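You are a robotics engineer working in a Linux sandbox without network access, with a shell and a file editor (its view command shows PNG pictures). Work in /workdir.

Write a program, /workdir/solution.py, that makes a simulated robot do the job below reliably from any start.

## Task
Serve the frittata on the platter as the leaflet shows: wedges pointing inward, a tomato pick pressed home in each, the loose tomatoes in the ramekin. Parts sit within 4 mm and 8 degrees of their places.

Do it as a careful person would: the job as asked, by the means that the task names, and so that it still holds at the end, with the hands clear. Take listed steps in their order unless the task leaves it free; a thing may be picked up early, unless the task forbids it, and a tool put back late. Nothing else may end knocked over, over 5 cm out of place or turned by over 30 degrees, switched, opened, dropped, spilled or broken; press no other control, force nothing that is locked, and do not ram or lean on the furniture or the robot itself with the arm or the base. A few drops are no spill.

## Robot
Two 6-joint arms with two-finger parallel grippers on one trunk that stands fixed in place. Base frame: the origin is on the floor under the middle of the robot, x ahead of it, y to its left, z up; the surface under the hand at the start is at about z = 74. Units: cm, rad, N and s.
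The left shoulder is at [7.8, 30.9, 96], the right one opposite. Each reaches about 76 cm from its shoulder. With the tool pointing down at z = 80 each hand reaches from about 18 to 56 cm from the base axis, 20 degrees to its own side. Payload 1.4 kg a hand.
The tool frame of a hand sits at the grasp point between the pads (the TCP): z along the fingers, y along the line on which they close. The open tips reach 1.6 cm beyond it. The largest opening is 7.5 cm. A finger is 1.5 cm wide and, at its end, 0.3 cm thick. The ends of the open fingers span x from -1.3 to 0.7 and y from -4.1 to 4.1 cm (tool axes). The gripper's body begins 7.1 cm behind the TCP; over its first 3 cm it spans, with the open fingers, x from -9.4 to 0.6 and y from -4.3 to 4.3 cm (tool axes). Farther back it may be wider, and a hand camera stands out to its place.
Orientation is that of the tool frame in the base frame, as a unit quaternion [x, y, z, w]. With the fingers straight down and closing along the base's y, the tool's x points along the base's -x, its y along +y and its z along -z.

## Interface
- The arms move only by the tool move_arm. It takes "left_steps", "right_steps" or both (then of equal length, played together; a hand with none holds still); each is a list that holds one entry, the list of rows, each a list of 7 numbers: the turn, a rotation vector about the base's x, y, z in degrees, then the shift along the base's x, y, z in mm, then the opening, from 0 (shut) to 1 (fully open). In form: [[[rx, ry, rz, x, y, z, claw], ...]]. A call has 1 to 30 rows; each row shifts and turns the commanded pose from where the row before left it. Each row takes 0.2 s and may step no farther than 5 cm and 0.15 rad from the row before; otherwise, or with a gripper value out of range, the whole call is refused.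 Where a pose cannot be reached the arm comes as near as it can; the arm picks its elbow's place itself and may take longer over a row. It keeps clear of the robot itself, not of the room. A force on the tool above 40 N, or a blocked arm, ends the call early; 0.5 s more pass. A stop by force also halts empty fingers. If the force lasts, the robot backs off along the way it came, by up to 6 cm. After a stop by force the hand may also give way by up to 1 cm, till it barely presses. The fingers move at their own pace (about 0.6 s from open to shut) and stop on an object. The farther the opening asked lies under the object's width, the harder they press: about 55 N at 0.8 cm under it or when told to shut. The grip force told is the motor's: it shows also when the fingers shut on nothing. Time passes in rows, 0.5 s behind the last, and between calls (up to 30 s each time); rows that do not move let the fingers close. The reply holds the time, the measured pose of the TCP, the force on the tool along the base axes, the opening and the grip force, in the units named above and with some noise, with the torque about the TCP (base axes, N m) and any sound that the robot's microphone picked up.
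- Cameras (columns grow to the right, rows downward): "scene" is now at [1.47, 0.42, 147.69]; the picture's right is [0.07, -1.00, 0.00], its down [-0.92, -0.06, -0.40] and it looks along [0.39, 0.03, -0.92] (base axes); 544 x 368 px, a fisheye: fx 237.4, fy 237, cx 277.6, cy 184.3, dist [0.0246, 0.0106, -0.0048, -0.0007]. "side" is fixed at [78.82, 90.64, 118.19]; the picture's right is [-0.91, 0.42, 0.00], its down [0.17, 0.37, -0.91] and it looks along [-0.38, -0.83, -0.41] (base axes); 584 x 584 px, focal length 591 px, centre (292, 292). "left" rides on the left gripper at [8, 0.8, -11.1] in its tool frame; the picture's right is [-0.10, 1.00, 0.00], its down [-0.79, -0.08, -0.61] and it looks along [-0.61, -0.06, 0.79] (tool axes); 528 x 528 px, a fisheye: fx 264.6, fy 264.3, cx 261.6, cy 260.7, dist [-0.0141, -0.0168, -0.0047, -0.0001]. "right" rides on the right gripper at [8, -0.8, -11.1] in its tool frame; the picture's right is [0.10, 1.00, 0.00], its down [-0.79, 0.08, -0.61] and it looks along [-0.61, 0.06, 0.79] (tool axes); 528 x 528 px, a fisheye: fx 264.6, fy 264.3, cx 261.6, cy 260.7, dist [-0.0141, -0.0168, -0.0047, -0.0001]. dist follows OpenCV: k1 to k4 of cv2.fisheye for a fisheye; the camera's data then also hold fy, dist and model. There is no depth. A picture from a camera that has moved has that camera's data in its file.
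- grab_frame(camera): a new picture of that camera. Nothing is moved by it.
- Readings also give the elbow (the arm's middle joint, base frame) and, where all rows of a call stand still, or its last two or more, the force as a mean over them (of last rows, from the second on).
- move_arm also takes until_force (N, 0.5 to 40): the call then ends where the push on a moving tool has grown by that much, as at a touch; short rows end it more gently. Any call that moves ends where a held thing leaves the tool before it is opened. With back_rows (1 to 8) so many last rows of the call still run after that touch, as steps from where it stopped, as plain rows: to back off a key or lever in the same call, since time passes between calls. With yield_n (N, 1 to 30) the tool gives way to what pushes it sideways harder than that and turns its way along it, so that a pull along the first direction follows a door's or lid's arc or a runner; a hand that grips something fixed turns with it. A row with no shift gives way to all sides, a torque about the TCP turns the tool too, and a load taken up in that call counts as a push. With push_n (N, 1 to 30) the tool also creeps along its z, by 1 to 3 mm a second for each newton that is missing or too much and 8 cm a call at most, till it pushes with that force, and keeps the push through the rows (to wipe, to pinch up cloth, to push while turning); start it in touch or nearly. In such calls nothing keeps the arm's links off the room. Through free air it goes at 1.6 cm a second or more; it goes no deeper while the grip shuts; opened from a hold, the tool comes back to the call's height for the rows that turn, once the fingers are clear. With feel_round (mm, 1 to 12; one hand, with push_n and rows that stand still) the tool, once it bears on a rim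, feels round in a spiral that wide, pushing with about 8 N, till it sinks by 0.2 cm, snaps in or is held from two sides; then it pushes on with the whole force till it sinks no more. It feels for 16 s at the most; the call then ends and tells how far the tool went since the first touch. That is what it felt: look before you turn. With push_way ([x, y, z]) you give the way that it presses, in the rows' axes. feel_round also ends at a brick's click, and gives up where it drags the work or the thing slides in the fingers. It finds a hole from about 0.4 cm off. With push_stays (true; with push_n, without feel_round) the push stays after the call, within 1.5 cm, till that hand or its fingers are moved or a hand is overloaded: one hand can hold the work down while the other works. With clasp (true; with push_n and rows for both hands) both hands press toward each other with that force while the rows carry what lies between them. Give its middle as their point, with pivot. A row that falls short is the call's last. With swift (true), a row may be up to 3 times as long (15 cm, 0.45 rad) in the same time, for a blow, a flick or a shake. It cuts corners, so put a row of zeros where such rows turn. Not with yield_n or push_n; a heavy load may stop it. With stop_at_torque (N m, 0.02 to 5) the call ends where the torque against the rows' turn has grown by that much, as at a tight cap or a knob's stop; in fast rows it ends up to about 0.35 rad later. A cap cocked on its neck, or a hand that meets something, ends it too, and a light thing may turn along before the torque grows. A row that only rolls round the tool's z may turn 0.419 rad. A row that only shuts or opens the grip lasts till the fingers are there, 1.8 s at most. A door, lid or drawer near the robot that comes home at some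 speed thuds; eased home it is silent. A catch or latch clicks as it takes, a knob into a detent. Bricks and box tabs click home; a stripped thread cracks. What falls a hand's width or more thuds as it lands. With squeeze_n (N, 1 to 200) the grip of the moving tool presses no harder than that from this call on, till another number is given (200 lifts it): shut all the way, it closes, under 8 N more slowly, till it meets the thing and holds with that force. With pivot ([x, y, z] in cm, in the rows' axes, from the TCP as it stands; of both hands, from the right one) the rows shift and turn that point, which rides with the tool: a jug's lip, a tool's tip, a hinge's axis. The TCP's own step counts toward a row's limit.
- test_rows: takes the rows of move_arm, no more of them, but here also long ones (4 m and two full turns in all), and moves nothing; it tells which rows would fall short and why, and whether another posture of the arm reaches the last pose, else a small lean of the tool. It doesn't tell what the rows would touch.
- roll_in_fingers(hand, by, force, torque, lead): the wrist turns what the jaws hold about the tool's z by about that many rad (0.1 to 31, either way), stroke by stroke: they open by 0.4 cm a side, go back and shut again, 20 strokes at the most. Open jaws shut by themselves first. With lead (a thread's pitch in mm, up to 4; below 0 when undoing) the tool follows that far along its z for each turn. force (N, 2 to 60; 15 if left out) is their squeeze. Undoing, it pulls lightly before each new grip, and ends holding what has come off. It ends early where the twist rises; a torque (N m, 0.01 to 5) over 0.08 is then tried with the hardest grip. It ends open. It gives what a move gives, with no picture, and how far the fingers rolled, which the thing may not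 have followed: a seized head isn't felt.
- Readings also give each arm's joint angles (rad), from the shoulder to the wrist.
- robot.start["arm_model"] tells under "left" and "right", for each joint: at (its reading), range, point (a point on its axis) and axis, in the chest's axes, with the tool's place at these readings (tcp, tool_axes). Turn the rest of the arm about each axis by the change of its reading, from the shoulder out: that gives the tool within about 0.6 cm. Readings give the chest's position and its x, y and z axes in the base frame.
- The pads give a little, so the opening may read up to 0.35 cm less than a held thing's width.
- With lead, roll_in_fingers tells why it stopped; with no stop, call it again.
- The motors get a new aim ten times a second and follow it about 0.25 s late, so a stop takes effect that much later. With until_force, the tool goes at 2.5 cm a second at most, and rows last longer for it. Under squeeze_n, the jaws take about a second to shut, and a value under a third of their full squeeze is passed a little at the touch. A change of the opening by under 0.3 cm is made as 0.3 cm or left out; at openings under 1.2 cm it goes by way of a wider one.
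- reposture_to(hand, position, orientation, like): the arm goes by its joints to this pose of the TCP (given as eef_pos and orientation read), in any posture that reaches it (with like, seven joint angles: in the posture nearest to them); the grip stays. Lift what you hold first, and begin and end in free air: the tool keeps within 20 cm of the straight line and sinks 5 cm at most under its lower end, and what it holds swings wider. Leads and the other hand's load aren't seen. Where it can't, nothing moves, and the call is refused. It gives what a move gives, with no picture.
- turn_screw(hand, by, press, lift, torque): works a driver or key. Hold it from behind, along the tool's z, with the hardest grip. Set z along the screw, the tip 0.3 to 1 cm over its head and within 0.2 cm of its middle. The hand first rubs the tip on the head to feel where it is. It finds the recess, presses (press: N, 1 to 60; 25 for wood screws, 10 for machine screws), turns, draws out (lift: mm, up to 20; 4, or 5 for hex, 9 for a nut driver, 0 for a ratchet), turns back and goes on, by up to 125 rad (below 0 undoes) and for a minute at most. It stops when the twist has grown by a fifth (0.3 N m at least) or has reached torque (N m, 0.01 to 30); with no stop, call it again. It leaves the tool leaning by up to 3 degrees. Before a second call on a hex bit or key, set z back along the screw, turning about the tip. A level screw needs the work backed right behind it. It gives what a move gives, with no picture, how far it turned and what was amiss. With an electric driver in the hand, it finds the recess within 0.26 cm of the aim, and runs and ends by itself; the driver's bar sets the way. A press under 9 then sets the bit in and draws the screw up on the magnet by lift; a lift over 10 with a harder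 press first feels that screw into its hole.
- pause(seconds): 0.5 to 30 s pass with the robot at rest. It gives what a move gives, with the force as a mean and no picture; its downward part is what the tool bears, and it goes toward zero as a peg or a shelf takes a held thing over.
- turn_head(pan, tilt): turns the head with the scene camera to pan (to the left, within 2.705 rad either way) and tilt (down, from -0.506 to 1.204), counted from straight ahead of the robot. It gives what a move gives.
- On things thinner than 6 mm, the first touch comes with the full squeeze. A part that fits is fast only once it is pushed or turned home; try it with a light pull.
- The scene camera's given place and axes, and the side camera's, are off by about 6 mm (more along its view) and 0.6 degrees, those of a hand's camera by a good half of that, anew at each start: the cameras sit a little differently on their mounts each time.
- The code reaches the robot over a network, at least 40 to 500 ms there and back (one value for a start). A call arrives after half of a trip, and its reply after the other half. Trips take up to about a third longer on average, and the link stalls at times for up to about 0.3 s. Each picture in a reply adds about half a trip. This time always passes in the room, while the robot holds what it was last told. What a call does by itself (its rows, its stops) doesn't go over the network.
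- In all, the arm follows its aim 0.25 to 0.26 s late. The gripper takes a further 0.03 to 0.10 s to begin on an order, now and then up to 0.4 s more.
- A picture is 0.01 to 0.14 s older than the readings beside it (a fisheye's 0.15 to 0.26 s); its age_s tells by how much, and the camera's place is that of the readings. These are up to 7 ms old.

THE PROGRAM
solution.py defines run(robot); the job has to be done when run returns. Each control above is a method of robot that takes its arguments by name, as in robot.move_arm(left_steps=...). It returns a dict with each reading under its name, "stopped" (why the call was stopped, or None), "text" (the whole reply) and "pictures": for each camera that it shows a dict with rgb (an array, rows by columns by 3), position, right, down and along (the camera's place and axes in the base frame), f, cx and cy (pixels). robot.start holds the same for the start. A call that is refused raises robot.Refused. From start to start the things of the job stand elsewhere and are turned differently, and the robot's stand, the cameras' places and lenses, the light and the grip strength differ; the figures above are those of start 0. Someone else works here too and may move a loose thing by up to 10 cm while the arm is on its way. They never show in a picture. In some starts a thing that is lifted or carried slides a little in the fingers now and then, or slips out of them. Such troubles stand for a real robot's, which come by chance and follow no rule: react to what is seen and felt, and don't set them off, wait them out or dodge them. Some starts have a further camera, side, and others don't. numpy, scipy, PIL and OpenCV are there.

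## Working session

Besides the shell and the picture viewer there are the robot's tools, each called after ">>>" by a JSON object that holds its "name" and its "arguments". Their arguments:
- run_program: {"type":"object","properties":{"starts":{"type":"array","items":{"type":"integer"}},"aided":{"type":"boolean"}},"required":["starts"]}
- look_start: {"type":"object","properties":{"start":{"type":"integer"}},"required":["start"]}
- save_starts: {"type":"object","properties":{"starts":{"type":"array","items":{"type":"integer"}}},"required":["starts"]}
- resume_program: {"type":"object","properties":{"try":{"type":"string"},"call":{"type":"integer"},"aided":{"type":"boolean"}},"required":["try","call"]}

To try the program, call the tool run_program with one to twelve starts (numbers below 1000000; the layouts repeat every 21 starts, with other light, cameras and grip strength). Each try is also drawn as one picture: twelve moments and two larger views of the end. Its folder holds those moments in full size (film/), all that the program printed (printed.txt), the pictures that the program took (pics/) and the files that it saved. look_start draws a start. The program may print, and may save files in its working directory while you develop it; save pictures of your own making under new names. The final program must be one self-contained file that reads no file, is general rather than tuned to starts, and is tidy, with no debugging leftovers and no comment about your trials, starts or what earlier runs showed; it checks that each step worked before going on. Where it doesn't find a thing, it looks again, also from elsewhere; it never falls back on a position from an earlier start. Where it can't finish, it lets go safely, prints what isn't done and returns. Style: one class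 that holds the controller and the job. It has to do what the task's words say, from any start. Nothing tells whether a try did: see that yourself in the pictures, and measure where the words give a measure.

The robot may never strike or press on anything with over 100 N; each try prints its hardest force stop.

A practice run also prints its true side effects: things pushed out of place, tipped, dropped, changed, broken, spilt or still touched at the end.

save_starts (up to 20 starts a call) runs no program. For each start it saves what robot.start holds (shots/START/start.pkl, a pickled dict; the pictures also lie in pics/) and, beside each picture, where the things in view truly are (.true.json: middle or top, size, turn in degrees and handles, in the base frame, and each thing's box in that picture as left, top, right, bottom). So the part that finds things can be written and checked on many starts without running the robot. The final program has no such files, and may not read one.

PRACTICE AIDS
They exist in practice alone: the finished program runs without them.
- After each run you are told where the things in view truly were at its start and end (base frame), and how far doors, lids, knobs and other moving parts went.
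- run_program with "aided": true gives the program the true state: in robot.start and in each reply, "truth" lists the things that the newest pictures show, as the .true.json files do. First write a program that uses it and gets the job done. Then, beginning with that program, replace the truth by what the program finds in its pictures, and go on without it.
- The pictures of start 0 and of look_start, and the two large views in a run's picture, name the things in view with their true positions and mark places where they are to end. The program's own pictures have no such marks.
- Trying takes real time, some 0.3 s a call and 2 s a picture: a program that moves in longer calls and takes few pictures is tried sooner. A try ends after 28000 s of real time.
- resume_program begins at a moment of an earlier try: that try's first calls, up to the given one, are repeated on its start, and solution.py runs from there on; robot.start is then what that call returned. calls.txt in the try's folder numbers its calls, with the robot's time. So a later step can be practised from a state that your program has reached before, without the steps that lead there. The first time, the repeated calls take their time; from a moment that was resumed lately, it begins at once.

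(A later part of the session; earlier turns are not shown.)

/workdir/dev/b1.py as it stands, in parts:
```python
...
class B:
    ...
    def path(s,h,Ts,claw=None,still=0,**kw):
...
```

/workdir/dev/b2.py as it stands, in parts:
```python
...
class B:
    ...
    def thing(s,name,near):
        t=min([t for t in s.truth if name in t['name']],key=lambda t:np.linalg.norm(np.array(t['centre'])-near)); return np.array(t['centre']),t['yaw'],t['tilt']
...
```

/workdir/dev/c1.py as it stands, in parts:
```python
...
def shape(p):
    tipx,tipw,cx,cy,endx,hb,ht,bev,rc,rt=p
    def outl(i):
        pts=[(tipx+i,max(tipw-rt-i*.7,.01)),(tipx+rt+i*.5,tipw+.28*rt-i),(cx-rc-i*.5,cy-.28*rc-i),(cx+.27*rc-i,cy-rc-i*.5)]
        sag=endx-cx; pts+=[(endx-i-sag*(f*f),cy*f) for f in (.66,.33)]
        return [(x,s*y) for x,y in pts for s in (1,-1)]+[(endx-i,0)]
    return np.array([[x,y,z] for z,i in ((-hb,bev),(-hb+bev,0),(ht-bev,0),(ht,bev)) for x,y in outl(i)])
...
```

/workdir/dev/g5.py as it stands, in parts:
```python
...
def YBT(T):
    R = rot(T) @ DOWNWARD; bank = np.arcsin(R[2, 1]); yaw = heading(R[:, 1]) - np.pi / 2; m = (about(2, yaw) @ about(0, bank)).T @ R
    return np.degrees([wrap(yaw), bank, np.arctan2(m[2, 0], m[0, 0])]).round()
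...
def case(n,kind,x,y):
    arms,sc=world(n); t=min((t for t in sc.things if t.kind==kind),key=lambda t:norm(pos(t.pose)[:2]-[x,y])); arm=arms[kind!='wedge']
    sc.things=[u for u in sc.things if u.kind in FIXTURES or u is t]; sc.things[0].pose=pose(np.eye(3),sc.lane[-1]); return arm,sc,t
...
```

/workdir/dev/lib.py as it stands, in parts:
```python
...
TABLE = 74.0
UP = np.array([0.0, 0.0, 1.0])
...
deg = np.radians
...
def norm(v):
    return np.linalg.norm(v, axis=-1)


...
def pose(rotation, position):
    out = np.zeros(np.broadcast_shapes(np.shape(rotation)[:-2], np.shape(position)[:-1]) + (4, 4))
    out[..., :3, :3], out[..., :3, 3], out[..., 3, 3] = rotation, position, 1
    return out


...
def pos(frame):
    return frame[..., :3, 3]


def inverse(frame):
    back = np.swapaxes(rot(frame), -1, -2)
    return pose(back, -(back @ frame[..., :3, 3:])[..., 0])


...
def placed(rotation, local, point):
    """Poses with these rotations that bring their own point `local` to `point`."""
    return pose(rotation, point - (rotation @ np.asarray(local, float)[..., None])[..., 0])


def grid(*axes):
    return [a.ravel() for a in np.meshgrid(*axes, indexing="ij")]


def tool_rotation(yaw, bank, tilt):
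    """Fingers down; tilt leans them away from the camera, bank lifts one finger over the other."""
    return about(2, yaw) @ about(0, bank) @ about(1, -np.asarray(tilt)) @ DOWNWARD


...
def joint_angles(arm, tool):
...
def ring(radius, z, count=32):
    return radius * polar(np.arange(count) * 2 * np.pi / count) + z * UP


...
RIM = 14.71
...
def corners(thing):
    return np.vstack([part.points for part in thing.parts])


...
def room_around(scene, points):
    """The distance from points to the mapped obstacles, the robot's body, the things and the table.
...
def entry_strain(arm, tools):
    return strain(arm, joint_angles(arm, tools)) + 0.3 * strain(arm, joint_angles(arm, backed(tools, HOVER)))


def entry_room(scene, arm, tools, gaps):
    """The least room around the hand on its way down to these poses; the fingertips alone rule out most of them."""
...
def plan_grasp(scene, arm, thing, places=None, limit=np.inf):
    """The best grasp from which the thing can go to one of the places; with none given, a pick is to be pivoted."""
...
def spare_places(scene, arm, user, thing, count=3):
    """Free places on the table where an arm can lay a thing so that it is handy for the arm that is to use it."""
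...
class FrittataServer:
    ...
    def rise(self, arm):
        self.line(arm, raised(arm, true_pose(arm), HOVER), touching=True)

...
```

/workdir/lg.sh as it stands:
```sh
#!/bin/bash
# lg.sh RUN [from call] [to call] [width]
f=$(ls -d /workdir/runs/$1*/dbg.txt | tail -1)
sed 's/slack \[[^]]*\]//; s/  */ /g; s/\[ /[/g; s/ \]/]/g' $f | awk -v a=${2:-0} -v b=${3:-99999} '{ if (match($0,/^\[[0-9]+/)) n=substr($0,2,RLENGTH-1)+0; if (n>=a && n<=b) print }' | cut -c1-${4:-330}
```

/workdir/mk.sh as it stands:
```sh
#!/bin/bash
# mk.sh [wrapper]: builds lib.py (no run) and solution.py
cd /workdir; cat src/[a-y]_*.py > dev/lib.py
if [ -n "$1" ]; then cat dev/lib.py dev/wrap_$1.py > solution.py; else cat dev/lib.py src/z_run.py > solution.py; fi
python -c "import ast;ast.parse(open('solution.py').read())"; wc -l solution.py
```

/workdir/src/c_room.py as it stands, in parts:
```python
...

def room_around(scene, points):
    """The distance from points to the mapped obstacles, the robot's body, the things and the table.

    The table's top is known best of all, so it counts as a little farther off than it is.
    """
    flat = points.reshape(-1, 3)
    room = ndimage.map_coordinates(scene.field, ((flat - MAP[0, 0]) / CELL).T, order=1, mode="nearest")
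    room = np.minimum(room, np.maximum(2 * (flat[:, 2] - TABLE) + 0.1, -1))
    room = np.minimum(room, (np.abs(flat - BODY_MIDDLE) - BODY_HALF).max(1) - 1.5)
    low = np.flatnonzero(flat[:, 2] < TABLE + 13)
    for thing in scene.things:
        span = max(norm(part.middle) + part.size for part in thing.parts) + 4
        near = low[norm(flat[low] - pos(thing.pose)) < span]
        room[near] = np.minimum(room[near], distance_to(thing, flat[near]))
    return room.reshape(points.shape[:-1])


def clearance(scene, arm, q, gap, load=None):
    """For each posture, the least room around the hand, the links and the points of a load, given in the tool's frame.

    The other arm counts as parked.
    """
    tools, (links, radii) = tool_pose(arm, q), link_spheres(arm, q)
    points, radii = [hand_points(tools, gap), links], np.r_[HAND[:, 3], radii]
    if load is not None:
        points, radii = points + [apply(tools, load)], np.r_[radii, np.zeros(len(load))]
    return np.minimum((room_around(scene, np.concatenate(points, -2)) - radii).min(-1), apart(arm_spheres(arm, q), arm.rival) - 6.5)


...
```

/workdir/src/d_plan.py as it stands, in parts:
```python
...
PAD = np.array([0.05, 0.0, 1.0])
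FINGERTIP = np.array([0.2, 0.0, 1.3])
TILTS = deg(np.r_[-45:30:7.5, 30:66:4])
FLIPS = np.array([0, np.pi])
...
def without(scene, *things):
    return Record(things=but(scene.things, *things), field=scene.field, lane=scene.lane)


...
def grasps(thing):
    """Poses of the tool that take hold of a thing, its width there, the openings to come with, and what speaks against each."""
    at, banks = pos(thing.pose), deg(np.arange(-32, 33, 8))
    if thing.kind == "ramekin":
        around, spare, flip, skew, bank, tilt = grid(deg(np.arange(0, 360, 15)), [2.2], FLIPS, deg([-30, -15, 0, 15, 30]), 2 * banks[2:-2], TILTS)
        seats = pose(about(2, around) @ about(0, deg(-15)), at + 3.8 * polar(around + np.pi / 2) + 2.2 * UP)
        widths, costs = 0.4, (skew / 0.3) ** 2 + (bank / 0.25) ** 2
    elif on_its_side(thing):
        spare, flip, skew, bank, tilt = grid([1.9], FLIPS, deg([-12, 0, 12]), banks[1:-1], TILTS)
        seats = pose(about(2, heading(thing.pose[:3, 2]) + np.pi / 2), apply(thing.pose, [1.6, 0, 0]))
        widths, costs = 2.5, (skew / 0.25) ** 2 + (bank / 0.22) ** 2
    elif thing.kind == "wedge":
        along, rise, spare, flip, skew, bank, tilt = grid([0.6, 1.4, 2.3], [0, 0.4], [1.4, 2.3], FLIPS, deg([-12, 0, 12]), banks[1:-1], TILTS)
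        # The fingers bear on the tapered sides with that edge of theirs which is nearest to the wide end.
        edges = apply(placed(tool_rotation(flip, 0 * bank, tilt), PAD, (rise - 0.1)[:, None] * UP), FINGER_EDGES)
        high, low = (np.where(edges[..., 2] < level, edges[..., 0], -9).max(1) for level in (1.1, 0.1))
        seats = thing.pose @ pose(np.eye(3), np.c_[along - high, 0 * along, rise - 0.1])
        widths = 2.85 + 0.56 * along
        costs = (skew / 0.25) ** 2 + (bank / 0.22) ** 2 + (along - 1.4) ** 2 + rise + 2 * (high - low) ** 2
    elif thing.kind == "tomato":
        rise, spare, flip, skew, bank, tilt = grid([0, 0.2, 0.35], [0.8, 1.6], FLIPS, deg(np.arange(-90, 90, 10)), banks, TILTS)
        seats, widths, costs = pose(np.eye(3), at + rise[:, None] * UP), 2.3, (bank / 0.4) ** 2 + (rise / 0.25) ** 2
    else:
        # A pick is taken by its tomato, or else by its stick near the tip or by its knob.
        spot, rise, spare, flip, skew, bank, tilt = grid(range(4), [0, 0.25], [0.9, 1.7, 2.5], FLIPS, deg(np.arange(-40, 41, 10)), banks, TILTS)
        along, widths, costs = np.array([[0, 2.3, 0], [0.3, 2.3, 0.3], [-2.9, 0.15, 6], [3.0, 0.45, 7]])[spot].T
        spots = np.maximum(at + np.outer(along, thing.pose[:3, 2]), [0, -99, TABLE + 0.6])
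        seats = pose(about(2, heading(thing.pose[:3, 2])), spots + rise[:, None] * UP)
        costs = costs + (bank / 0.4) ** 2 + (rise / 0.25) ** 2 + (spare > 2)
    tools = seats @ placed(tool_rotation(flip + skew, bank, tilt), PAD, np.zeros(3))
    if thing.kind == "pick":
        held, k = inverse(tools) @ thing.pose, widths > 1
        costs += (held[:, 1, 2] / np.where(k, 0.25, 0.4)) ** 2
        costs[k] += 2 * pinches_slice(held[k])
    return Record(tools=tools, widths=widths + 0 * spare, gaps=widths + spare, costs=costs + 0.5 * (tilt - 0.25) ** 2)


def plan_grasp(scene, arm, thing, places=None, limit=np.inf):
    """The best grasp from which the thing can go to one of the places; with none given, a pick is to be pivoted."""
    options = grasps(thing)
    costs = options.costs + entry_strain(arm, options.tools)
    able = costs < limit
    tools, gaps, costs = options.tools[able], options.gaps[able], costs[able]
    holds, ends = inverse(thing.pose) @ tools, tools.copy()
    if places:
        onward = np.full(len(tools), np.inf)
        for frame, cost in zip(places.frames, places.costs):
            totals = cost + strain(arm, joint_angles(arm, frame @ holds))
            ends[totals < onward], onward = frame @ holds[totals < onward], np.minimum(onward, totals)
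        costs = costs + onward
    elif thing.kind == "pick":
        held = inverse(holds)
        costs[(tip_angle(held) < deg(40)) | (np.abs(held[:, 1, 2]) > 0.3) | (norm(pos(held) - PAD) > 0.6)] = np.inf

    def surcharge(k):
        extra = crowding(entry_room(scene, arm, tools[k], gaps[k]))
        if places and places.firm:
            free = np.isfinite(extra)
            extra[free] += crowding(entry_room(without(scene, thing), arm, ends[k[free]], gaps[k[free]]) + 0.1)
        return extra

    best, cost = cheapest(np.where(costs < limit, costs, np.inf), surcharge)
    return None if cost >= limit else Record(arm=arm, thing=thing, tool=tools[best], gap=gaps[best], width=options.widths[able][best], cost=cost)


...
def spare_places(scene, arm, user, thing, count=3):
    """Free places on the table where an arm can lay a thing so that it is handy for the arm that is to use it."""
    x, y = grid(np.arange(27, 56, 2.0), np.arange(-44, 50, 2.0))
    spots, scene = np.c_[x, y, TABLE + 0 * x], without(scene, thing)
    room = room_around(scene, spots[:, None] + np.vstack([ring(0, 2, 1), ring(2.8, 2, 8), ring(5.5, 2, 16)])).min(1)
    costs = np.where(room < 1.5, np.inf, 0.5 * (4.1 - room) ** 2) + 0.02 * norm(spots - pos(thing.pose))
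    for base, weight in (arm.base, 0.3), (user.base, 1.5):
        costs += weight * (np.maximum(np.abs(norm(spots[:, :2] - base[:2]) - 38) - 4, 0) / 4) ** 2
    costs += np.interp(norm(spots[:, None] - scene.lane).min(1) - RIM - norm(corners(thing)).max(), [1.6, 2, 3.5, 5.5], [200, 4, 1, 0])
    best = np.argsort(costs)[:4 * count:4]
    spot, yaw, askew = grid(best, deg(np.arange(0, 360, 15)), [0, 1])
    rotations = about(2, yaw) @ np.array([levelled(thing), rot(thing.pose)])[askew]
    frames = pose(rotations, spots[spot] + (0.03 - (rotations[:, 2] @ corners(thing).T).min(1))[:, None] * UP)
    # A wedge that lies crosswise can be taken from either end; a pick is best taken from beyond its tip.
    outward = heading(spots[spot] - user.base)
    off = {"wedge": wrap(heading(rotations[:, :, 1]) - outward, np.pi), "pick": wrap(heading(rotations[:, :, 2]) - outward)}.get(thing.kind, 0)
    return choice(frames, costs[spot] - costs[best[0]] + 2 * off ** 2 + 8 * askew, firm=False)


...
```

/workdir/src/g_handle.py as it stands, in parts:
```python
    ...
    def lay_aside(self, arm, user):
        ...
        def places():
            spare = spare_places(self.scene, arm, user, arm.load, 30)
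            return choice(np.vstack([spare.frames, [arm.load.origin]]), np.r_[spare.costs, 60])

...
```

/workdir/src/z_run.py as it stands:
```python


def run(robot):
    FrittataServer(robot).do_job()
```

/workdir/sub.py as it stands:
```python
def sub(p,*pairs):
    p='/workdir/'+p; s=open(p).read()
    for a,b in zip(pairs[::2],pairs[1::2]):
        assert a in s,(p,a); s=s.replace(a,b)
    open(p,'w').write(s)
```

View /workdir/v/a.png

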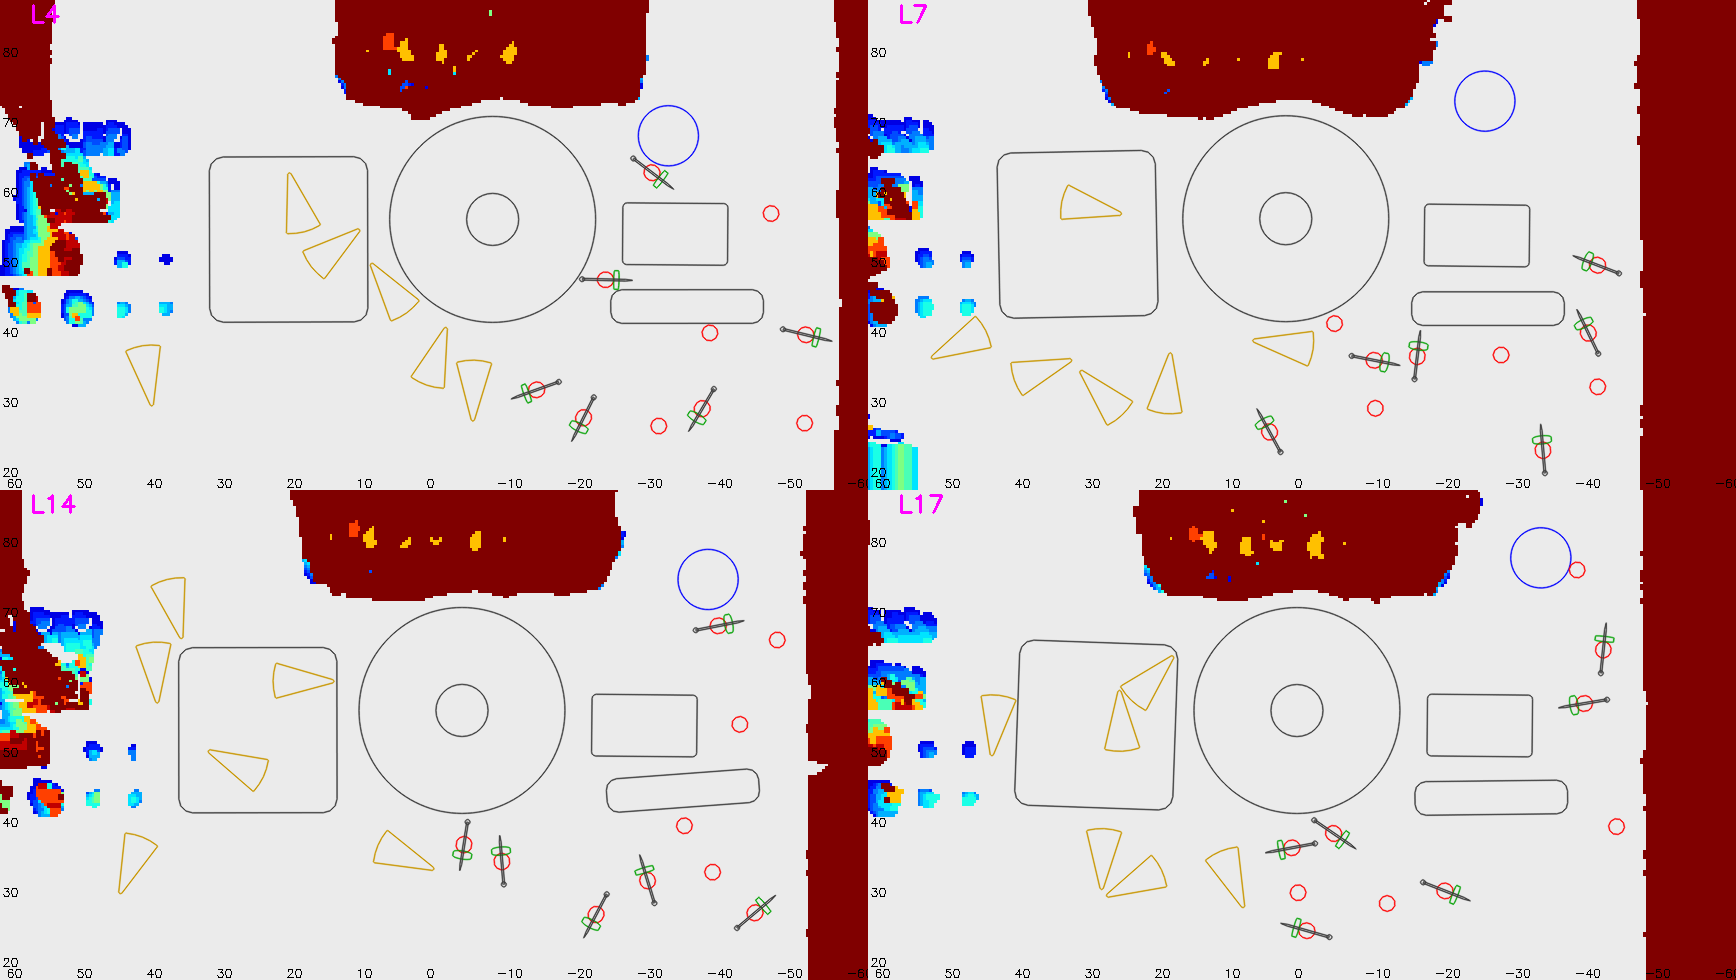

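```bash
cd /workdir && cat > /tmp/e6.py <<'EOF'
import sys; sys.path.insert(0,'/workdir')
from sub import sub
sub('src/d_plan.py','''    x, y = grid(np.arange(27, 56, 2.0), np.arange(-44, 50, 2.0))
    spots, scene = np.c_[x, y, TABLE + 0 * x], without(scene, thing)
    room = room_around(scene, spots[:, None] + np.vstack([ring(0, 2, 1), ring(2.8, 2, 8), ring(5.5, 2, 16)])).min(1)
    costs = np.where(room < 1.5, np.inf, 0.5 * (4.1 - room) ** 2) + 0.02 * norm(spots - pos(thing.pose))
''','''    x, y = grid(np.arange(25, 68, 2.0), np.arange(-50, 53, 2.0))
    spots, scene, size = np.c_[x, y, TABLE + 0 * x], without(scene, thing), norm(corners(thing)).max()
    low, high = (room_around(scene, spots[:, None] + np.vstack([ring(0, z, 1), ring(size / 2, z, 8), ring(size, z, 16)])).min(1) for z in (0.6, 2.5))
    costs = np.where(low < 0.9, 400, 0.5 * (5.1 - high) ** 2) + 0.02 * norm(spots - pos(thing.pose)) + 2 * (x < 26)
''','''- RIM - norm(corners(thing)).max(), [1.6''','''- RIM - size, [1.6''',
'''    best = np.argsort(costs)[:4 * count:4]
''','''    best = np.argsort(costs)[:min(4 * count, max((costs < 400).sum(), 1)):4]
''')
sub('src/g_handle.py','np.r_[spare.costs, 60]','np.r_[spare.costs, 150]')
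EOF
python /tmp/e6.py && ./mk.sh dev && cd dev; export OMP_NUM_THREADS=1 OPENBLAS_NUM_THREADS=1; (timeout 560 python rnd.py 104 107 120 121 > /tmp/g4a.txt 2>&1 & timeout 560 python rnd.py 114 117 122 123 > /tmp/g4b.txt 2>&1; wait; cat /tmp/g4a.txt /tmp/g4b.txt | cut -c1-500)
```

```text
2318 solution.py
104 steps 24 asides 5 32s {} 
107 steps 26 asides 7 45s {} 
120 steps 25 asides 5 27s {'SHOVE [33. 52. 75.] 0.2': 1, 'TAKE r pick [ 78. -27.  75.] w 0.5 cost 17.4': 1} 
121 steps 25 asides 6 37s {'LIMIT left -0.1 travel': 1} 
114 steps 24 asides 5 34s {} 
117 steps 12 asides 5 20s {'PRINT trying again: no tomato can be reached': 3, 'PRINT not in place: tomato (1 of 4), wedge (6 of 6), pick (6 of 6)': 1} [('wedge', [54.0, 44.0]), ('wedge', [35.0, 29.0]), ('wedge', [32.0, 24.0])]
122 steps 26 asides 7 36s {'TAKE l wedge [69. 35. 75.] w 3.2 cost 13.1': 1, 'LIMIT left -0.15 travel': 1} 
123 steps 24 asides 5 30s {'TAKE l wedge [68. 16. 75.] w 3.2 cost 13.9': 1} 
```

```bash
cd /workdir && cat > /tmp/e7.py <<'EOF'
import sys; sys.path.insert(0,'/workdir')
from sub import sub
sub('src/c_room.py','''def room_around(scene, points):
    """The distance from points to the mapped obstacles, the robot's body, the things and the table.
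''','''def room_around(scene, points, radii=0.0):
    """The distance from points or spheres to the mapped obstacles, the robot's body, the things and the table.
''','''    room = np.minimum(room, np.maximum(2 * (flat[:, 2] - TABLE) + 0.1, -1))
''','','''    return room.reshape(points.shape[:-1])
''','''    return np.minimum(room.reshape(points.shape[:-1]) - radii, np.maximum(2 * (points[..., 2] - radii - TABLE) + 0.1, -1))
''','''(room_around(scene, np.concatenate(points, -2)) - radii).min(-1)''','''room_around(scene, np.concatenate(points, -2), radii).min(-1)''')
EOF
python /tmp/e7.py && ./mk.sh dev && cd dev && python - <<'EOF'
from g5 import *
for c in (14,'pick',78,-35),(6,'pick',78,-29),(13,'pick',79,-30),(0,'pick',75,-31),(10,'ramekin',81,-26),(18,'tomato',76,-24),(15,'pick',69,-38),(14,'wedge',69,14),(1,'wedge',68,21):
    arm,sc,t=case(*c); g=plan_grasp(sc,arm,t,spare_places(sc,arm,arm,t)); print(c,'%.1f'%norm(pos(t.pose)[:2]-arm.base[:2]),g and (YBT(g.tool),float(g.width),float(g.gap),round(float(g.cost),1),joint_angles(arm,g.tool)[2].round(2)))
arm,sc,t=case(18,'tomato',76,-24)
for d in (70,70.5,71,71.5,72,72.5,73):
    t.pose[:2,3]=[6+d,-30]; yaw,bank,tilt,rise,depth=grid(deg(np.arange(-70,71,5)),deg(np.arange(-45,46,5)),deg(np.arange(40,70,1.5)),[0,.2,.4],[1,1.25])
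    T=placed(tool_rotation(yaw,bank,tilt),np.c_[.05+.8*(depth-1),0*depth,depth],pos(t.pose)+rise[:,None]*UP); k=np.flatnonzero(np.isfinite(entry_strain(arm,T))); r=entry_room(sc,arm,T[k],3.0); j=k[r.argmax()] if len(k) else 0
    print(d,len(k),(r>.05).sum(),r.max(initial=-9).round(2),YBT(T[j]),rise[j],depth[j])
EOF
```

```text
2317 solution.py
(14, 'pick', 78, -35) 72.3 None
(6, 'pick', 78, -29) 72.0 (array([-19.,  16.,  54.]), 2.3, 4.0, 12.0, np.float64(0.3))
(13, 'pick', 79, -30) 72.9 (array([ 42., -32.,  50.]), 0.15, 1.8499999999999999, 9.9, np.float64(0.48))
(0, 'pick', 75, -31) 68.7 (array([-27.,  24.,  42.]), 0.15, 1.8499999999999999, 8.1, np.float64(0.62))
(10, 'ramekin', 81, -26) 75.2 (array([-75.,  47.,  22.]), 0.4, 2.6, 7.5, np.float64(0.46))
(18, 'tomato', 76, -24) 70.7 (array([10.,  0., 54.]), 2.3, 3.9, 2.2, np.float64(0.52))
(15, 'pick', 69, -38) 63.6 (array([ 95., -24., -15.]), 2.3, 3.1999999999999997, 8.5, np.float64(0.31))
(14, 'wedge', 69, 14) 64.6 (array([19.,  2., 53.]), 4.138, 6.438, 10.4, np.float64(0.72))
(1, 'wedge', 68, 21) 62.6 (array([-81.,  16.,  46.]), 3.186, 4.586, 8.7, np.float64(0.3))
70 27969 4031 0.36 [15.  0. 50.] 0.4 1.0
70.5 25782 4164 0.36 [-5.  0. 50.] 0.4 1.0
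71 23687 3297 0.36 [-5.  0. 52.] 0.4 1.0
71.5 21469 2493 0.35 [-10.   0.  55.] 0.2 1.25
72 19188 1771 0.35 [ 5.  0. 55.] 0.2 1.25
72.5 16799 1187 0.35 [ 20. -20.  52.] 0.0 1.25
73 14387 786 0.27 [ 25. -25.  53.] 0.2 1.25
```

```bash
cd /workdir && cat > /tmp/e8.py <<'EOF'
import sys; sys.path.insert(0,'/workdir')
from sub import sub
sub('src/d_plan.py','TILTS = deg(np.r_[-45:30:7.5, 30:66:4])','TILTS = deg(np.r_[-45:30:7.5, 30:48:4, 49:60:2])',
'''    at, banks = pos(thing.pose), deg(np.arange(-32, 33, 8))
''','''    at, banks, shallow = pos(thing.pose), deg(np.arange(-32, 33, 8)), 0
''',
'''        rise, spare, flip, skew, bank, tilt = grid([0, 0.2, 0.35], [0.8, 1.6], FLIPS, deg(np.arange(-90, 90, 10)), banks, TILTS)
''','''        rise, shallow, spare, flip, skew, bank, tilt = grid([0, 0.2, 0.35], [0, 1], [0.8, 1.6], FLIPS, deg(np.arange(-90, 90, 10)), banks, TILTS)
''',
'''grid(range(4), [0, 0.25], [0.9, 1.7, 2.5], FLIPS, deg(np.arange(-40, 41, 10)), banks, TILTS)
        along, widths, costs = np.array([[0, 2.3, 0], [0.3, 2.3, 0.3], [-2.9, 0.15, 6], [3.0, 0.45, 7]])[spot].T
''','''grid(range(5), [0, 0.25], [0.9, 1.7, 2.5], FLIPS, deg(np.arange(-40, 41, 10)), banks, TILTS)
        along, shallow, widths, costs = np.array([[0, 0, 2.3, 0], [0.3, 0, 2.3, 0.3], [0.2, 1, 2.3, 0.3], [-2.9, 0, 0.15, 6], [3, 0, 0.45, 7]])[spot].T
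''',
'''placed(tool_rotation(flip + skew, bank, tilt), PAD, np.zeros(3))
    if thing''','''placed(tool_rotation(flip + skew, bank, tilt), PAD + np.outer(shallow, FINGERTIP - PAD), np.zeros(3))
    if thing''',
'''costs=costs + 0.5 * (tilt - 0.25) ** 2)''','''costs=costs + 3 * shallow + 0.5 * (tilt - 0.25) ** 2)''',
'''(norm(pos(held) - PAD) > 0.6)]''','''(norm(pos(held) - PAD) > 0.45)]''')
EOF
python /tmp/e8.py && ./mk.sh dev && cd dev && time python - <<'EOF'
from g5 import *
for c in (14,'pick',78,-35),(6,'pick',78,-29),(13,'pick',79,-30),(0,'pick',75,-31),(18,'tomato',76,-24),(15,'pick',69,-38),(9,'pick',60,-31):
    arm,sc,t=case(*c); t0=time.time(); g=plan_grasp(sc,arm,t,spare_places(sc,arm,arm,t)); print(c,'%.1f'%norm(pos(t.pose)[:2]-arm.base[:2]),g and (YBT(g.tool),float(g.width),float(g.gap),round(float(g.cost),1),joint_angles(arm,g.tool)[2].round(2),pos(inverse(g.tool)@t.pose)),'%.1fs'%(time.time()-t0))
EOF
```

```text
2317 solution.py
(14, 'pick', 78, -35) 72.3 (array([-32.,  24.,  53.]), 2.3, 3.1999999999999997, 12.5, np.float64(0.39), array([ 0.23, -0.08,  1.56])) 0.5s
(6, 'pick', 78, -29) 72.0 (array([-19.,  16.,  53.]), 2.3, 3.1999999999999997, 10.8, np.float64(0.31), array([0.04, 0.05, 1.33])) 0.5s
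(13, 'pick', 79, -30) 72.9 (array([ 42., -32.,  53.]), 0.15, 1.8499999999999999, 9.8, np.float64(0.54), array([-1.25,  0.32,  3.57])) 0.3s
(0, 'pick', 75, -31) 68.7 (array([-37.,  16.,  53.]), 2.3, 4.0, 7.0, np.float64(0.39), array([ 0.24, -0.07,  1.14])) 0.7s
(18, 'tomato', 76, -24) 70.7 (array([20., -8., 53.]), 2.3, 3.9, 1.6, np.float64(0.5), array([0.21, 0.03, 1.12])) 0.3s
(15, 'pick', 69, -38) 63.6 (array([ 75., -32.,  -0.]), 2.3, 3.1999999999999997, 8.0, np.float64(0.58), array([0.39, 0.13, 1.45])) 1.0s
(9, 'pick', 60, -31) 54.3 (array([91., -8., 15.]), 0.15, 1.05, 8.1, np.float64(0.55), array([-2.47,  0.1 ,  2.42])) 2.4s
real	0m8.089s
user	0m9.623s
sys	0m0.356s
```

```bash
cd /workdir/dev; export OMP_NUM_THREADS=1 OPENBLAS_NUM_THREADS=1; (python sym.py 14 > /tmp/g4a.txt 2>&1 & python sym.py 10 > /tmp/g4b.txt 2>&1; wait; cat /tmp/g4a.txt /tmp/g4b.txt); cd ..; echo '{"steps":70,"fails":10}' > dev/cfg.json; ./mk.sh dev
```

```text
14 steps 26 asides 6 rows 4622 38s {'SHOVE [31. 52. 75.] 0.1': 1, 'SEEK wedge [29. 54. 74.]': 1, 'TAKE l wedge [29. 54. 74.] w 3.6 cost 6.3': 1, 'TAKE l wedge [69. 14. 76.] w 4.1 cost 11.1': 1, 'TAKE r pick [ 78. -35.  75.] w 2.3 cost 12.5': 1, 'PRINT the frittata is served': 1}
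10 steps 25 asides 6 rows 4376 37s {'TAKE r ramekin [ 81. -27.  74.] w 0.4 cost 7.5': 1, 'TAKE r pick [ 52. -16.  75.] w 0.1 cost 9.7': 1, 'PRINT the frittata is served': 1}
2317 solution.py
```

>>> {"name": "run_program", "arguments": {"starts": [14,10], "aided": true}}

```text
start 14: the program ran to its end; ended at 1997 s after 796 calls; force stops 0; side effects: fp tomato0 broken; fp tomato2 broken; picture: runs/034_start14/film.png
truly, at the start (base frame, cm): serving platter middle [56.5, -4.0, 74.8], turned -90.0 degrees; salad ramekin middle [65.9, -27.2, 75.7], turned -92.0 degrees; salad tomato middle [58.6, -40.3, 75.2], turned 179.0 degrees; salad tomato middle [25.7, -38.7, 75.2], turned 178.0 degrees; salad tomato middle [27.9, -25.3, 75.2], turned -99.0 degrees; salad tomato middle [36.7, -18.5, 75.2], turned 8.0 degrees; frittata wedge middle [38.8, 37.8, 75.4], turned 21.0 degrees; frittata wedge middle [50.4, 37.0, 76.5], turned 105.0 degrees; frittata wedge middle [39.4, 19.0, 75.7], turned -73.0 degrees; frittata wedge middle [61.0, 43.3, 75.3], turned -97.0 degrees; frittata wedge middle [52.6, 26.0, 76.5], turned 27.0 degrees; frittata wedge middle [68.5, 14.2, 75.7], turned -149.0 degrees; tomato pick middle [43.6, -29.5, 75.8], turned 71.0 degrees; tomato pick middle [56.0, -46.6, 75.2], turned -156.0 degrees; tomato pick middle [40.0, -41.9, 75.2], turned -81.0 degrees; tomato pick middle [63.7, -36.4, 75.2], turned -172.0 degrees
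truly, at the end (base frame, cm): serving platter middle [42.5, -3.1, 74.8], turned -89.0 degrees; salad ramekin middle [42.5, -3.2, 76.5], turned -101.0 degrees; salad tomato middle [40.9, -3.3, 76.3], turned -103.0 degrees; salad tomato middle [44.1, -3.1, 76.4], turned -106.0 degrees; salad tomato middle [42.3, -1.5, 76.3], turned -105.0 degrees; salad tomato middle [42.6, -5.0, 76.4], turned -1.0 degrees; frittata wedge middle [32.4, 48.9, 75.4], turned 20.0 degrees; frittata wedge middle [42.5, -12.1, 76.1], turned -90.0 degrees; frittata wedge middle [50.0, 1.5, 76.1], turned 31.0 degrees; frittata wedge middle [34.8, -7.7, 76.1], turned -150.0 degrees; frittata wedge middle [50.4, -7.6, 76.1], turned -30.0 degrees; frittata wedge middle [42.5, 6.0, 76.1], turned 90.0 degrees; tomato pick middle [43.6, -29.5, 75.8], turned 71.0 degrees; tomato pick middle [56.0, -46.6, 75.2], turned -156.0 degrees; tomato pick middle [40.0, -41.9, 75.2], turned -81.0 degrees; tomato pick middle [63.7, -36.4, 75.2], turned -172.0 degrees
trying again: stopped in row 18 (left hand): the held thing left the tool; the commanded pose is now the measured one
trying again: stopped in row 5 (left hand): the held thing left the tool; the commanded pose is now the measured one
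trying again: stopped in row 9 (left hand): the held thing left the tool; the commanded pose is now the measured one
trying again: no wedge can be reached
trying again: no wedge can be reached
trying again: no wedge can be reached
trying again: no wedge can be reached
trying again: no wedge can be reached
trying again: no wedge can be reached
trying again: no wedge can be reached
trying again: no wedge can be reached
not in place: wedge (1 of 6), pick (6 of 6)
calls 796 [1, 4, 5] 0 real 2281

start 10: the program ran to its end; ended at 2498 s after 1072 calls; force stops 0; side effects: fp pick5 broken; picture: runs/034_start10/film.png
truly, at the start (base frame, cm): serving platter middle [56.5, 1.0, 74.8], turned -90.0 degrees; salad ramekin middle [80.8, -26.6, 75.7], turned 169.0 degrees; salad tomato middle [36.3, -20.1, 75.2], turned 81.0 degrees; salad tomato middle [22.0, -28.3, 75.2], turned -154.0 degrees; salad tomato middle [34.2, -28.8, 75.2], turned -122.0 degrees; salad tomato middle [66.4, -16.5, 75.2], turned -63.0 degrees; frittata wedge middle [53.8, 38.5, 76.5], turned 165.0 degrees; frittata wedge middle [34.8, 12.2, 75.3], turned 7.0 degrees; frittata wedge middle [33.6, -0.1, 75.3], turned 20.0 degrees; frittata wedge middle [38.5, 30.8, 75.3], turned 88.0 degrees; frittata wedge middle [68.4, 40.1, 76.3], turned 29.0 degrees; frittata wedge middle [56.4, 27.1, 76.5], turned -161.0 degrees; tomato pick middle [66.7, -36.4, 75.2], turned 99.0 degrees; tomato pick middle [52.5, -41.5, 75.2], turned -77.0 degrees; tomato pick middle [47.5, -21.6, 75.2], turned -47.0 degrees; tomato pick middle [64.4, -23.2, 75.2], turned 67.0 degrees
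truly, at the end (base frame, cm): serving platter middle [42.4, 0.9, 74.8], turned -91.0 degrees; salad ramekin middle [42.3, 1.0, 76.5], turned -108.0 degrees; salad tomato middle [42.4, 2.7, 76.4], turned 115.0 degrees; salad tomato middle [42.4, -1.2, 76.4], turned -36.0 degrees; salad tomato middle [40.5, 0.9, 76.4], turned -134.0 degrees; salad tomato middle [43.9, 0.8, 76.4], turned -94.0 degrees; frittata wedge middle [42.6, 10.1, 76.1], turned 89.0 degrees; frittata wedge middle [42.2, -8.1, 76.1], turned -93.0 degrees; frittata wedge middle [50.3, 5.4, 76.1], turned 29.0 degrees; frittata wedge middle [50.1, -3.9, 76.1], turned -32.0 degrees; frittata wedge middle [34.6, 5.5, 76.1], turned 150.0 degrees; frittata wedge middle [34.5, -3.5, 76.1], turned -151.0 degrees; tomato pick middle [51.3, -4.7, 79.1], turned -164.0 degrees; tomato pick middle [51.5, 6.1, 79.1], turned -110.0 degrees; tomato pick middle [42.1, -9.5, 79.1], turned 168.0 degrees; tomato pick middle [42.6, 11.5, 79.1], turned 69.0 degrees
trying again: stopped in row 20 (left hand): the held thing left the tool; the commanded pose is now the measured one
trying again: the hand is not on the rim
trying again: stopped in row 17 (left hand): the held thing left the tool; the commanded pose is now the measured one
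trying again: stopped in row 6 (left hand): the held thing left the tool; the commanded pose is now the measured one
trying again: the pick has shifted
trying again: the pick is not seen in the hand
trying again: the pick did not go home
trying again: the pick is not where it was
trying again: the pick did not go home
trying again: the pick is not where it was
the frittata is served
calls 1072 [1, 4, 6] 6 real 3205
```

```bash
cd /workdir; ./lg.sh 034_start14 0 9999 260 | grep "TAKE\|PRINT\|TEXT\|fingers 0.0\|SEEK\|SHOVE\|TOPPLE\|SURVEY\|INSPECT\|found" | sed 's/np.float64//g' | head -110
```

```text
[0 0s] SURVEY
[48 116s] found {'platter': 1, 'board': 1, 'holder': 1, 'tray': 1, 'ramekin': 1, 'tomato': 4, 'wedge': 6, 'pick': 6} [56.64 -3.81 74.] 0.3 [41.5 -2.81 74.]
[48 116s] TAKE right tomato [36.89 -18.4 75.19] gap 3.9 cost 1.5 ybt [30. 0. 15.] at [0. -0. -0.]
[54 155s] fingers 0.0 [(2.33, 1.8)]
[70 187s] fingers 0.0 [(0.57, 29.1)]
[83 216s] TAKE right ramekin [66.22 -27.19 73.92] gap 2.6 cost 0.0 ybt [90. -15. 15.] at [-3.81 0. 2.18]
[90 234s] fingers 0.0 [(0.43, 25.1)]
[105 265s] INSPECT ramekin d [0.12 0.06 -0. 0.01 -0.09 0.11] m0.88/168 local [0.11 -0.12 0.86] 20 platter [42.47 -2.81 74.] 0.6 elev [84, 57]
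[105 265s] TAKE right tomato [28.03 -25.19 75.22] gap 3.9 cost 0.0 ybt [100. 0. 15.] at [-0. -0. 0.]
[112 283s] fingers 0.0 [(1.87, 5.0)]
[124 306s] TAKE right tomato [25.83 -38.69 75.21] gap 3.9 cost 0.0 ybt [-80. 0. 15.] at [0. -0. -0.]
[131 325s] fingers 0.0 [(2.33, 2.6)]
[143 349s] TAKE right tomato [58.9 -40.19 75.18] gap 3.9 cost 0.0 ybt [-60. 0. 30.] at [0. 0. 0.]
[151 369s] fingers 0.0 [(1.97, 5.3)]
[162 391s] TAKE right tomato [36.99 -24.02 75.19] gap 3.9 cost 1.5 ybt [90. 0. 15.] at [-0. -0. -0.]
[168 406s] fingers 0.0 [(2.32, 2.2)]
[183 436s] TAKE left wedge [39.55 19.17 75.7] gap 5.0 cost 0.6 ybt [-71. 21. 44.] at [0.84 -0. 0.3]
[190 456s] fingers 0.0 [(3.78, 4.6)]
 TEXT 193 stopped in row 18 (left hand): the held thing left the tool; the commanded pose is now the measured one
[193 465s] PRINT trying again: stopped in row 18 (left hand): the held thing left the tool; the commanded pose is now the measured one
[194 466s] SEEK
[200 481s] TAKE left wedge [51.29 3.11 76.31] gap 5.0 cost 0.6 ybt [-63. 2. 38.] at [0.84 -0. 0.3]
[208 501s] fingers 0.0 [(3.5, 3.2)]
[223 533s] INSPECT wedge d [-0.37 0.68 0.27 0.33 0.19 -0.02] m0.95/200 local [0.37 0.16 0.02] 0 platter [42.56 -2.93 74.] 0.4 elev [70, 59]
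[223 533s] TAKE left wedge [50.63 1.99 76.12] gap 5.9 cost 2.0 ybt [31. 0. 38.] at [0.84 0. 0.3]
[230 551s] fingers 0.0 [(3.83, 7.1)]
[243 575s] INSPECT wedge d [-0.69 0.64 0.89 -0.08 -0.06 0.07] m0.89/187 local [-0.14 0.13 0.01] 0 platter [42.56 -2.98 74.] 0.6 elev [71, 52]
[243 575s] TAKE left wedge [52.56 26.11 76.5] gap 5.9 cost 0.5 ybt [28. 0. 38.] at [0.84 0. 0.3]
[249 589s] fingers 0.0 [(3.66, 6.7)]
[264 625s] INSPECT wedge d [0.2 0.06 0.2 0.04 0.13 0.02] m0.89/200 local [0.03 0.02 -0.02] 0 platter [42.56 -2.94 74.] 0.8 elev [72, 53]
[264 625s] TAKE left wedge [50.34 37.13 76.52] gap 5.9 cost 0.6 ybt [104. -0. 30.] at [0.71 -0. 0.3]
[274 654s] fingers 0.0 [(3.8, 2.6)]
[290 693s] INSPECT wedge d [-0.02 -0.13 -0.19 0.03 -0.03 0.15] m0.95/190 local [-0.05 0.04 0.04] -0 platter [42.47 -2.96 74.] 0.8 elev [77, 54]
[290 693s] TAKE left wedge [60.93 43.35 75.3] gap 5.9 cost 3.1 ybt [83. 0. 38.] at [-0.39 0. -0.1]
[301 728s] fingers 0.0 [(3.0, 7.0)]
[315 756s] INSPECT wedge d [0.13 0.14 -0.34 0.13 0.08 -0.01] m1.00/194 local [-0.1 0.03 0.05] -0 platter [42.61 -2.94 73.99] 0.7 elev [84, 63]
[315 756s] TAKE left wedge [38.86 37.87 75.46] gap 4.4 cost 0.0 ybt [21. 0. 22.] at [1.6 -0. -0.]
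[321 772s] fingers 0.0 [(2.52, 5.4)]
[331 792s] TOPPLE
[336 809s] SHOVE
[344 833s] SEEK
[350 844s] TAKE left wedge [32.96 49.94 75.2] gap 4.4 cost 0.0 ybt [35. 0. 23.] at [1.6 0. 0.]
[357 863s] fingers 0.0 [(2.54, 2.9)]
[369 888s] TOPPLE
[374 904s] SHOVE
[381 926s] SEEK
[387 938s] TAKE left wedge [32.8 49.84 75.27] gap 4.4 cost 0.0 ybt [33. 0. 22.] at [1.6 -0. -0.]
[393 955s] fingers 0.0 [(2.54, 4.2)]
[406 981s] TOPPLE
[411 999s] SHOVE
[419 1023s] SEEK
[425 1033s] TAKE left wedge [32.95 49.95 75.22] gap 4.4 cost 0.0 ybt [30. 0. 22.] at [1.6 -0. 0.]
[432 1052s] fingers 0.0 [(2.54, 4.2)]
[446 1082s] TOPPLE
[451 1098s] SHOVE
[458 1120s] SEEK
[464 1131s] TAKE left wedge [32.53 49.71 75.25] gap 4.4 cost 0.0 ybt [24. 0. 15.] at [1.6 0. -0.]
[470 1148s] fingers 0.0 [(2.51, 6.3)]
[483 1175s] TOPPLE
[488 1194s] SHOVE
[496 1218s] SEEK
[502 1229s] TAKE left wedge [32.58 49.62 75.25] gap 4.4 cost 0.2 ybt [25. 0. 15.] at [1.6 -0. -0.]
[509 1250s] fingers 0.0 [(2.5, 7.5)]
[519 1269s] TOPPLE
[524 1286s] SHOVE
[532 1310s] SEEK
[538 1321s] TAKE left wedge [32.32 49.44 75.24] gap 4.4 cost 0.1 ybt [23. 0. 15.] at [1.6 -0. -0.]
[544 1338s] fingers 0.0 [(2.51, 6.5)]
[557 1365s] TOPPLE
[562 1383s] SHOVE
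[570 1406s] SEEK
[576 1418s] TAKE left wedge [32.15 49.47 75.28] gap 4.4 cost 0.0 ybt [17. 0. 15.] at [1.6 -0. 0.]
[582 1435s] fingers 0.0 [(2.5, 7.1)]
[593 1456s] TOPPLE
[598 1474s] SHOVE
[606 1498s] SEEK
[612 1510s] TAKE left wedge [32.74 49.66 75.25] gap 4.4 cost 0.0 ybt [29. 0. 23.] at [1.6 -0. 0.]
[618 1528s] fingers 0.0 [(2.5, 6.9)]
[632 1558s] TOPPLE
[637 1575s] SHOVE
[645 1599s] SEEK
[651 1610s] TAKE left wedge [32.94 49.83 75.23] gap 4.4 cost 0.0 ybt [28. 0. 23.] at [1.6 0. 0.]
[657 1628s] fingers 0.0 [(2.51, 6.6)]
[670 1654s] TOPPLE
[675 1672s] SHOVE
[682 1694s] SEEK
[688 1705s] TAKE left wedge [32.61 49.68 75.2] gap 4.4 cost 0.0 ybt [24. 0. 15.] at [1.6 -0. 0.]
[696 1727s] fingers 0.0 [(2.57, 2.7)]
[710 1756s] TOPPLE
[715 1775s] SHOVE
[723 1798s] SEEK
[729 1810s] TAKE left wedge [68.54 14.41 75.62] gap 5.5 cost 10.9 ybt [19. 1. 45.] at [0.11 0. 0.3]
[737 1834s] fingers 0.0 [(3.33, 5.3)]
 TEXT 739 stopped in row 5 (left hand): the held thing left the tool; the commanded pose is now the measured one
[739 1837s] PRINT trying again: stopped in row 5 (left hand): the held thing left the tool; the commanded pose is now the measured one
[739 1837s] SEEK
[746 1858s] TAKE left wedge [67.74 14.36 75.87] gap 5.5 cost 10.0 ybt [26. 1. 47.] at [-0.46 0. -0.1]
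[756 1887s] fingers 0.0 [(3.37, 7.7)]
 TEXT 758 stopped in row 9 (left hand): the held thing left the tool; the commanded pose is now the measured one
[758 1890s] PRINT trying again: stopped in row 9 (left hand): the held thing left the tool; the commanded pose is now the measured one
[760 1893s] SEEK
[768 1917s] TAKE left wedge [66.43 12.35 75.41] gap 4.6 cost 5.0 ybt [21. -6. 43.] at [-1.05 -0. 0.3]
[778 1945s] fingers 0.0 [(2.83, 6.6)]
[794 1982s] INSPECT wedge d [-0.2 -0.06 0.1 0.09 -0.06 0.05] m0.87/200 local [0.13 -0.11 0.02] 0 platter [42.64 -3.1 74.] 0.9 elev [84, 58]
[794 1982s] PRINT trying again: no wedge can be reached
[794 1982s] PRINT trying again: no wedge can be reached
[794 1982s] PRINT trying again: no wedge can be reached
[794 1982s] PRINT trying again: no wedge can be reached
[794 1982s] PRINT trying again: no wedge can be reached
[794 1982s] PRINT trying again: no wedge can be reached
```

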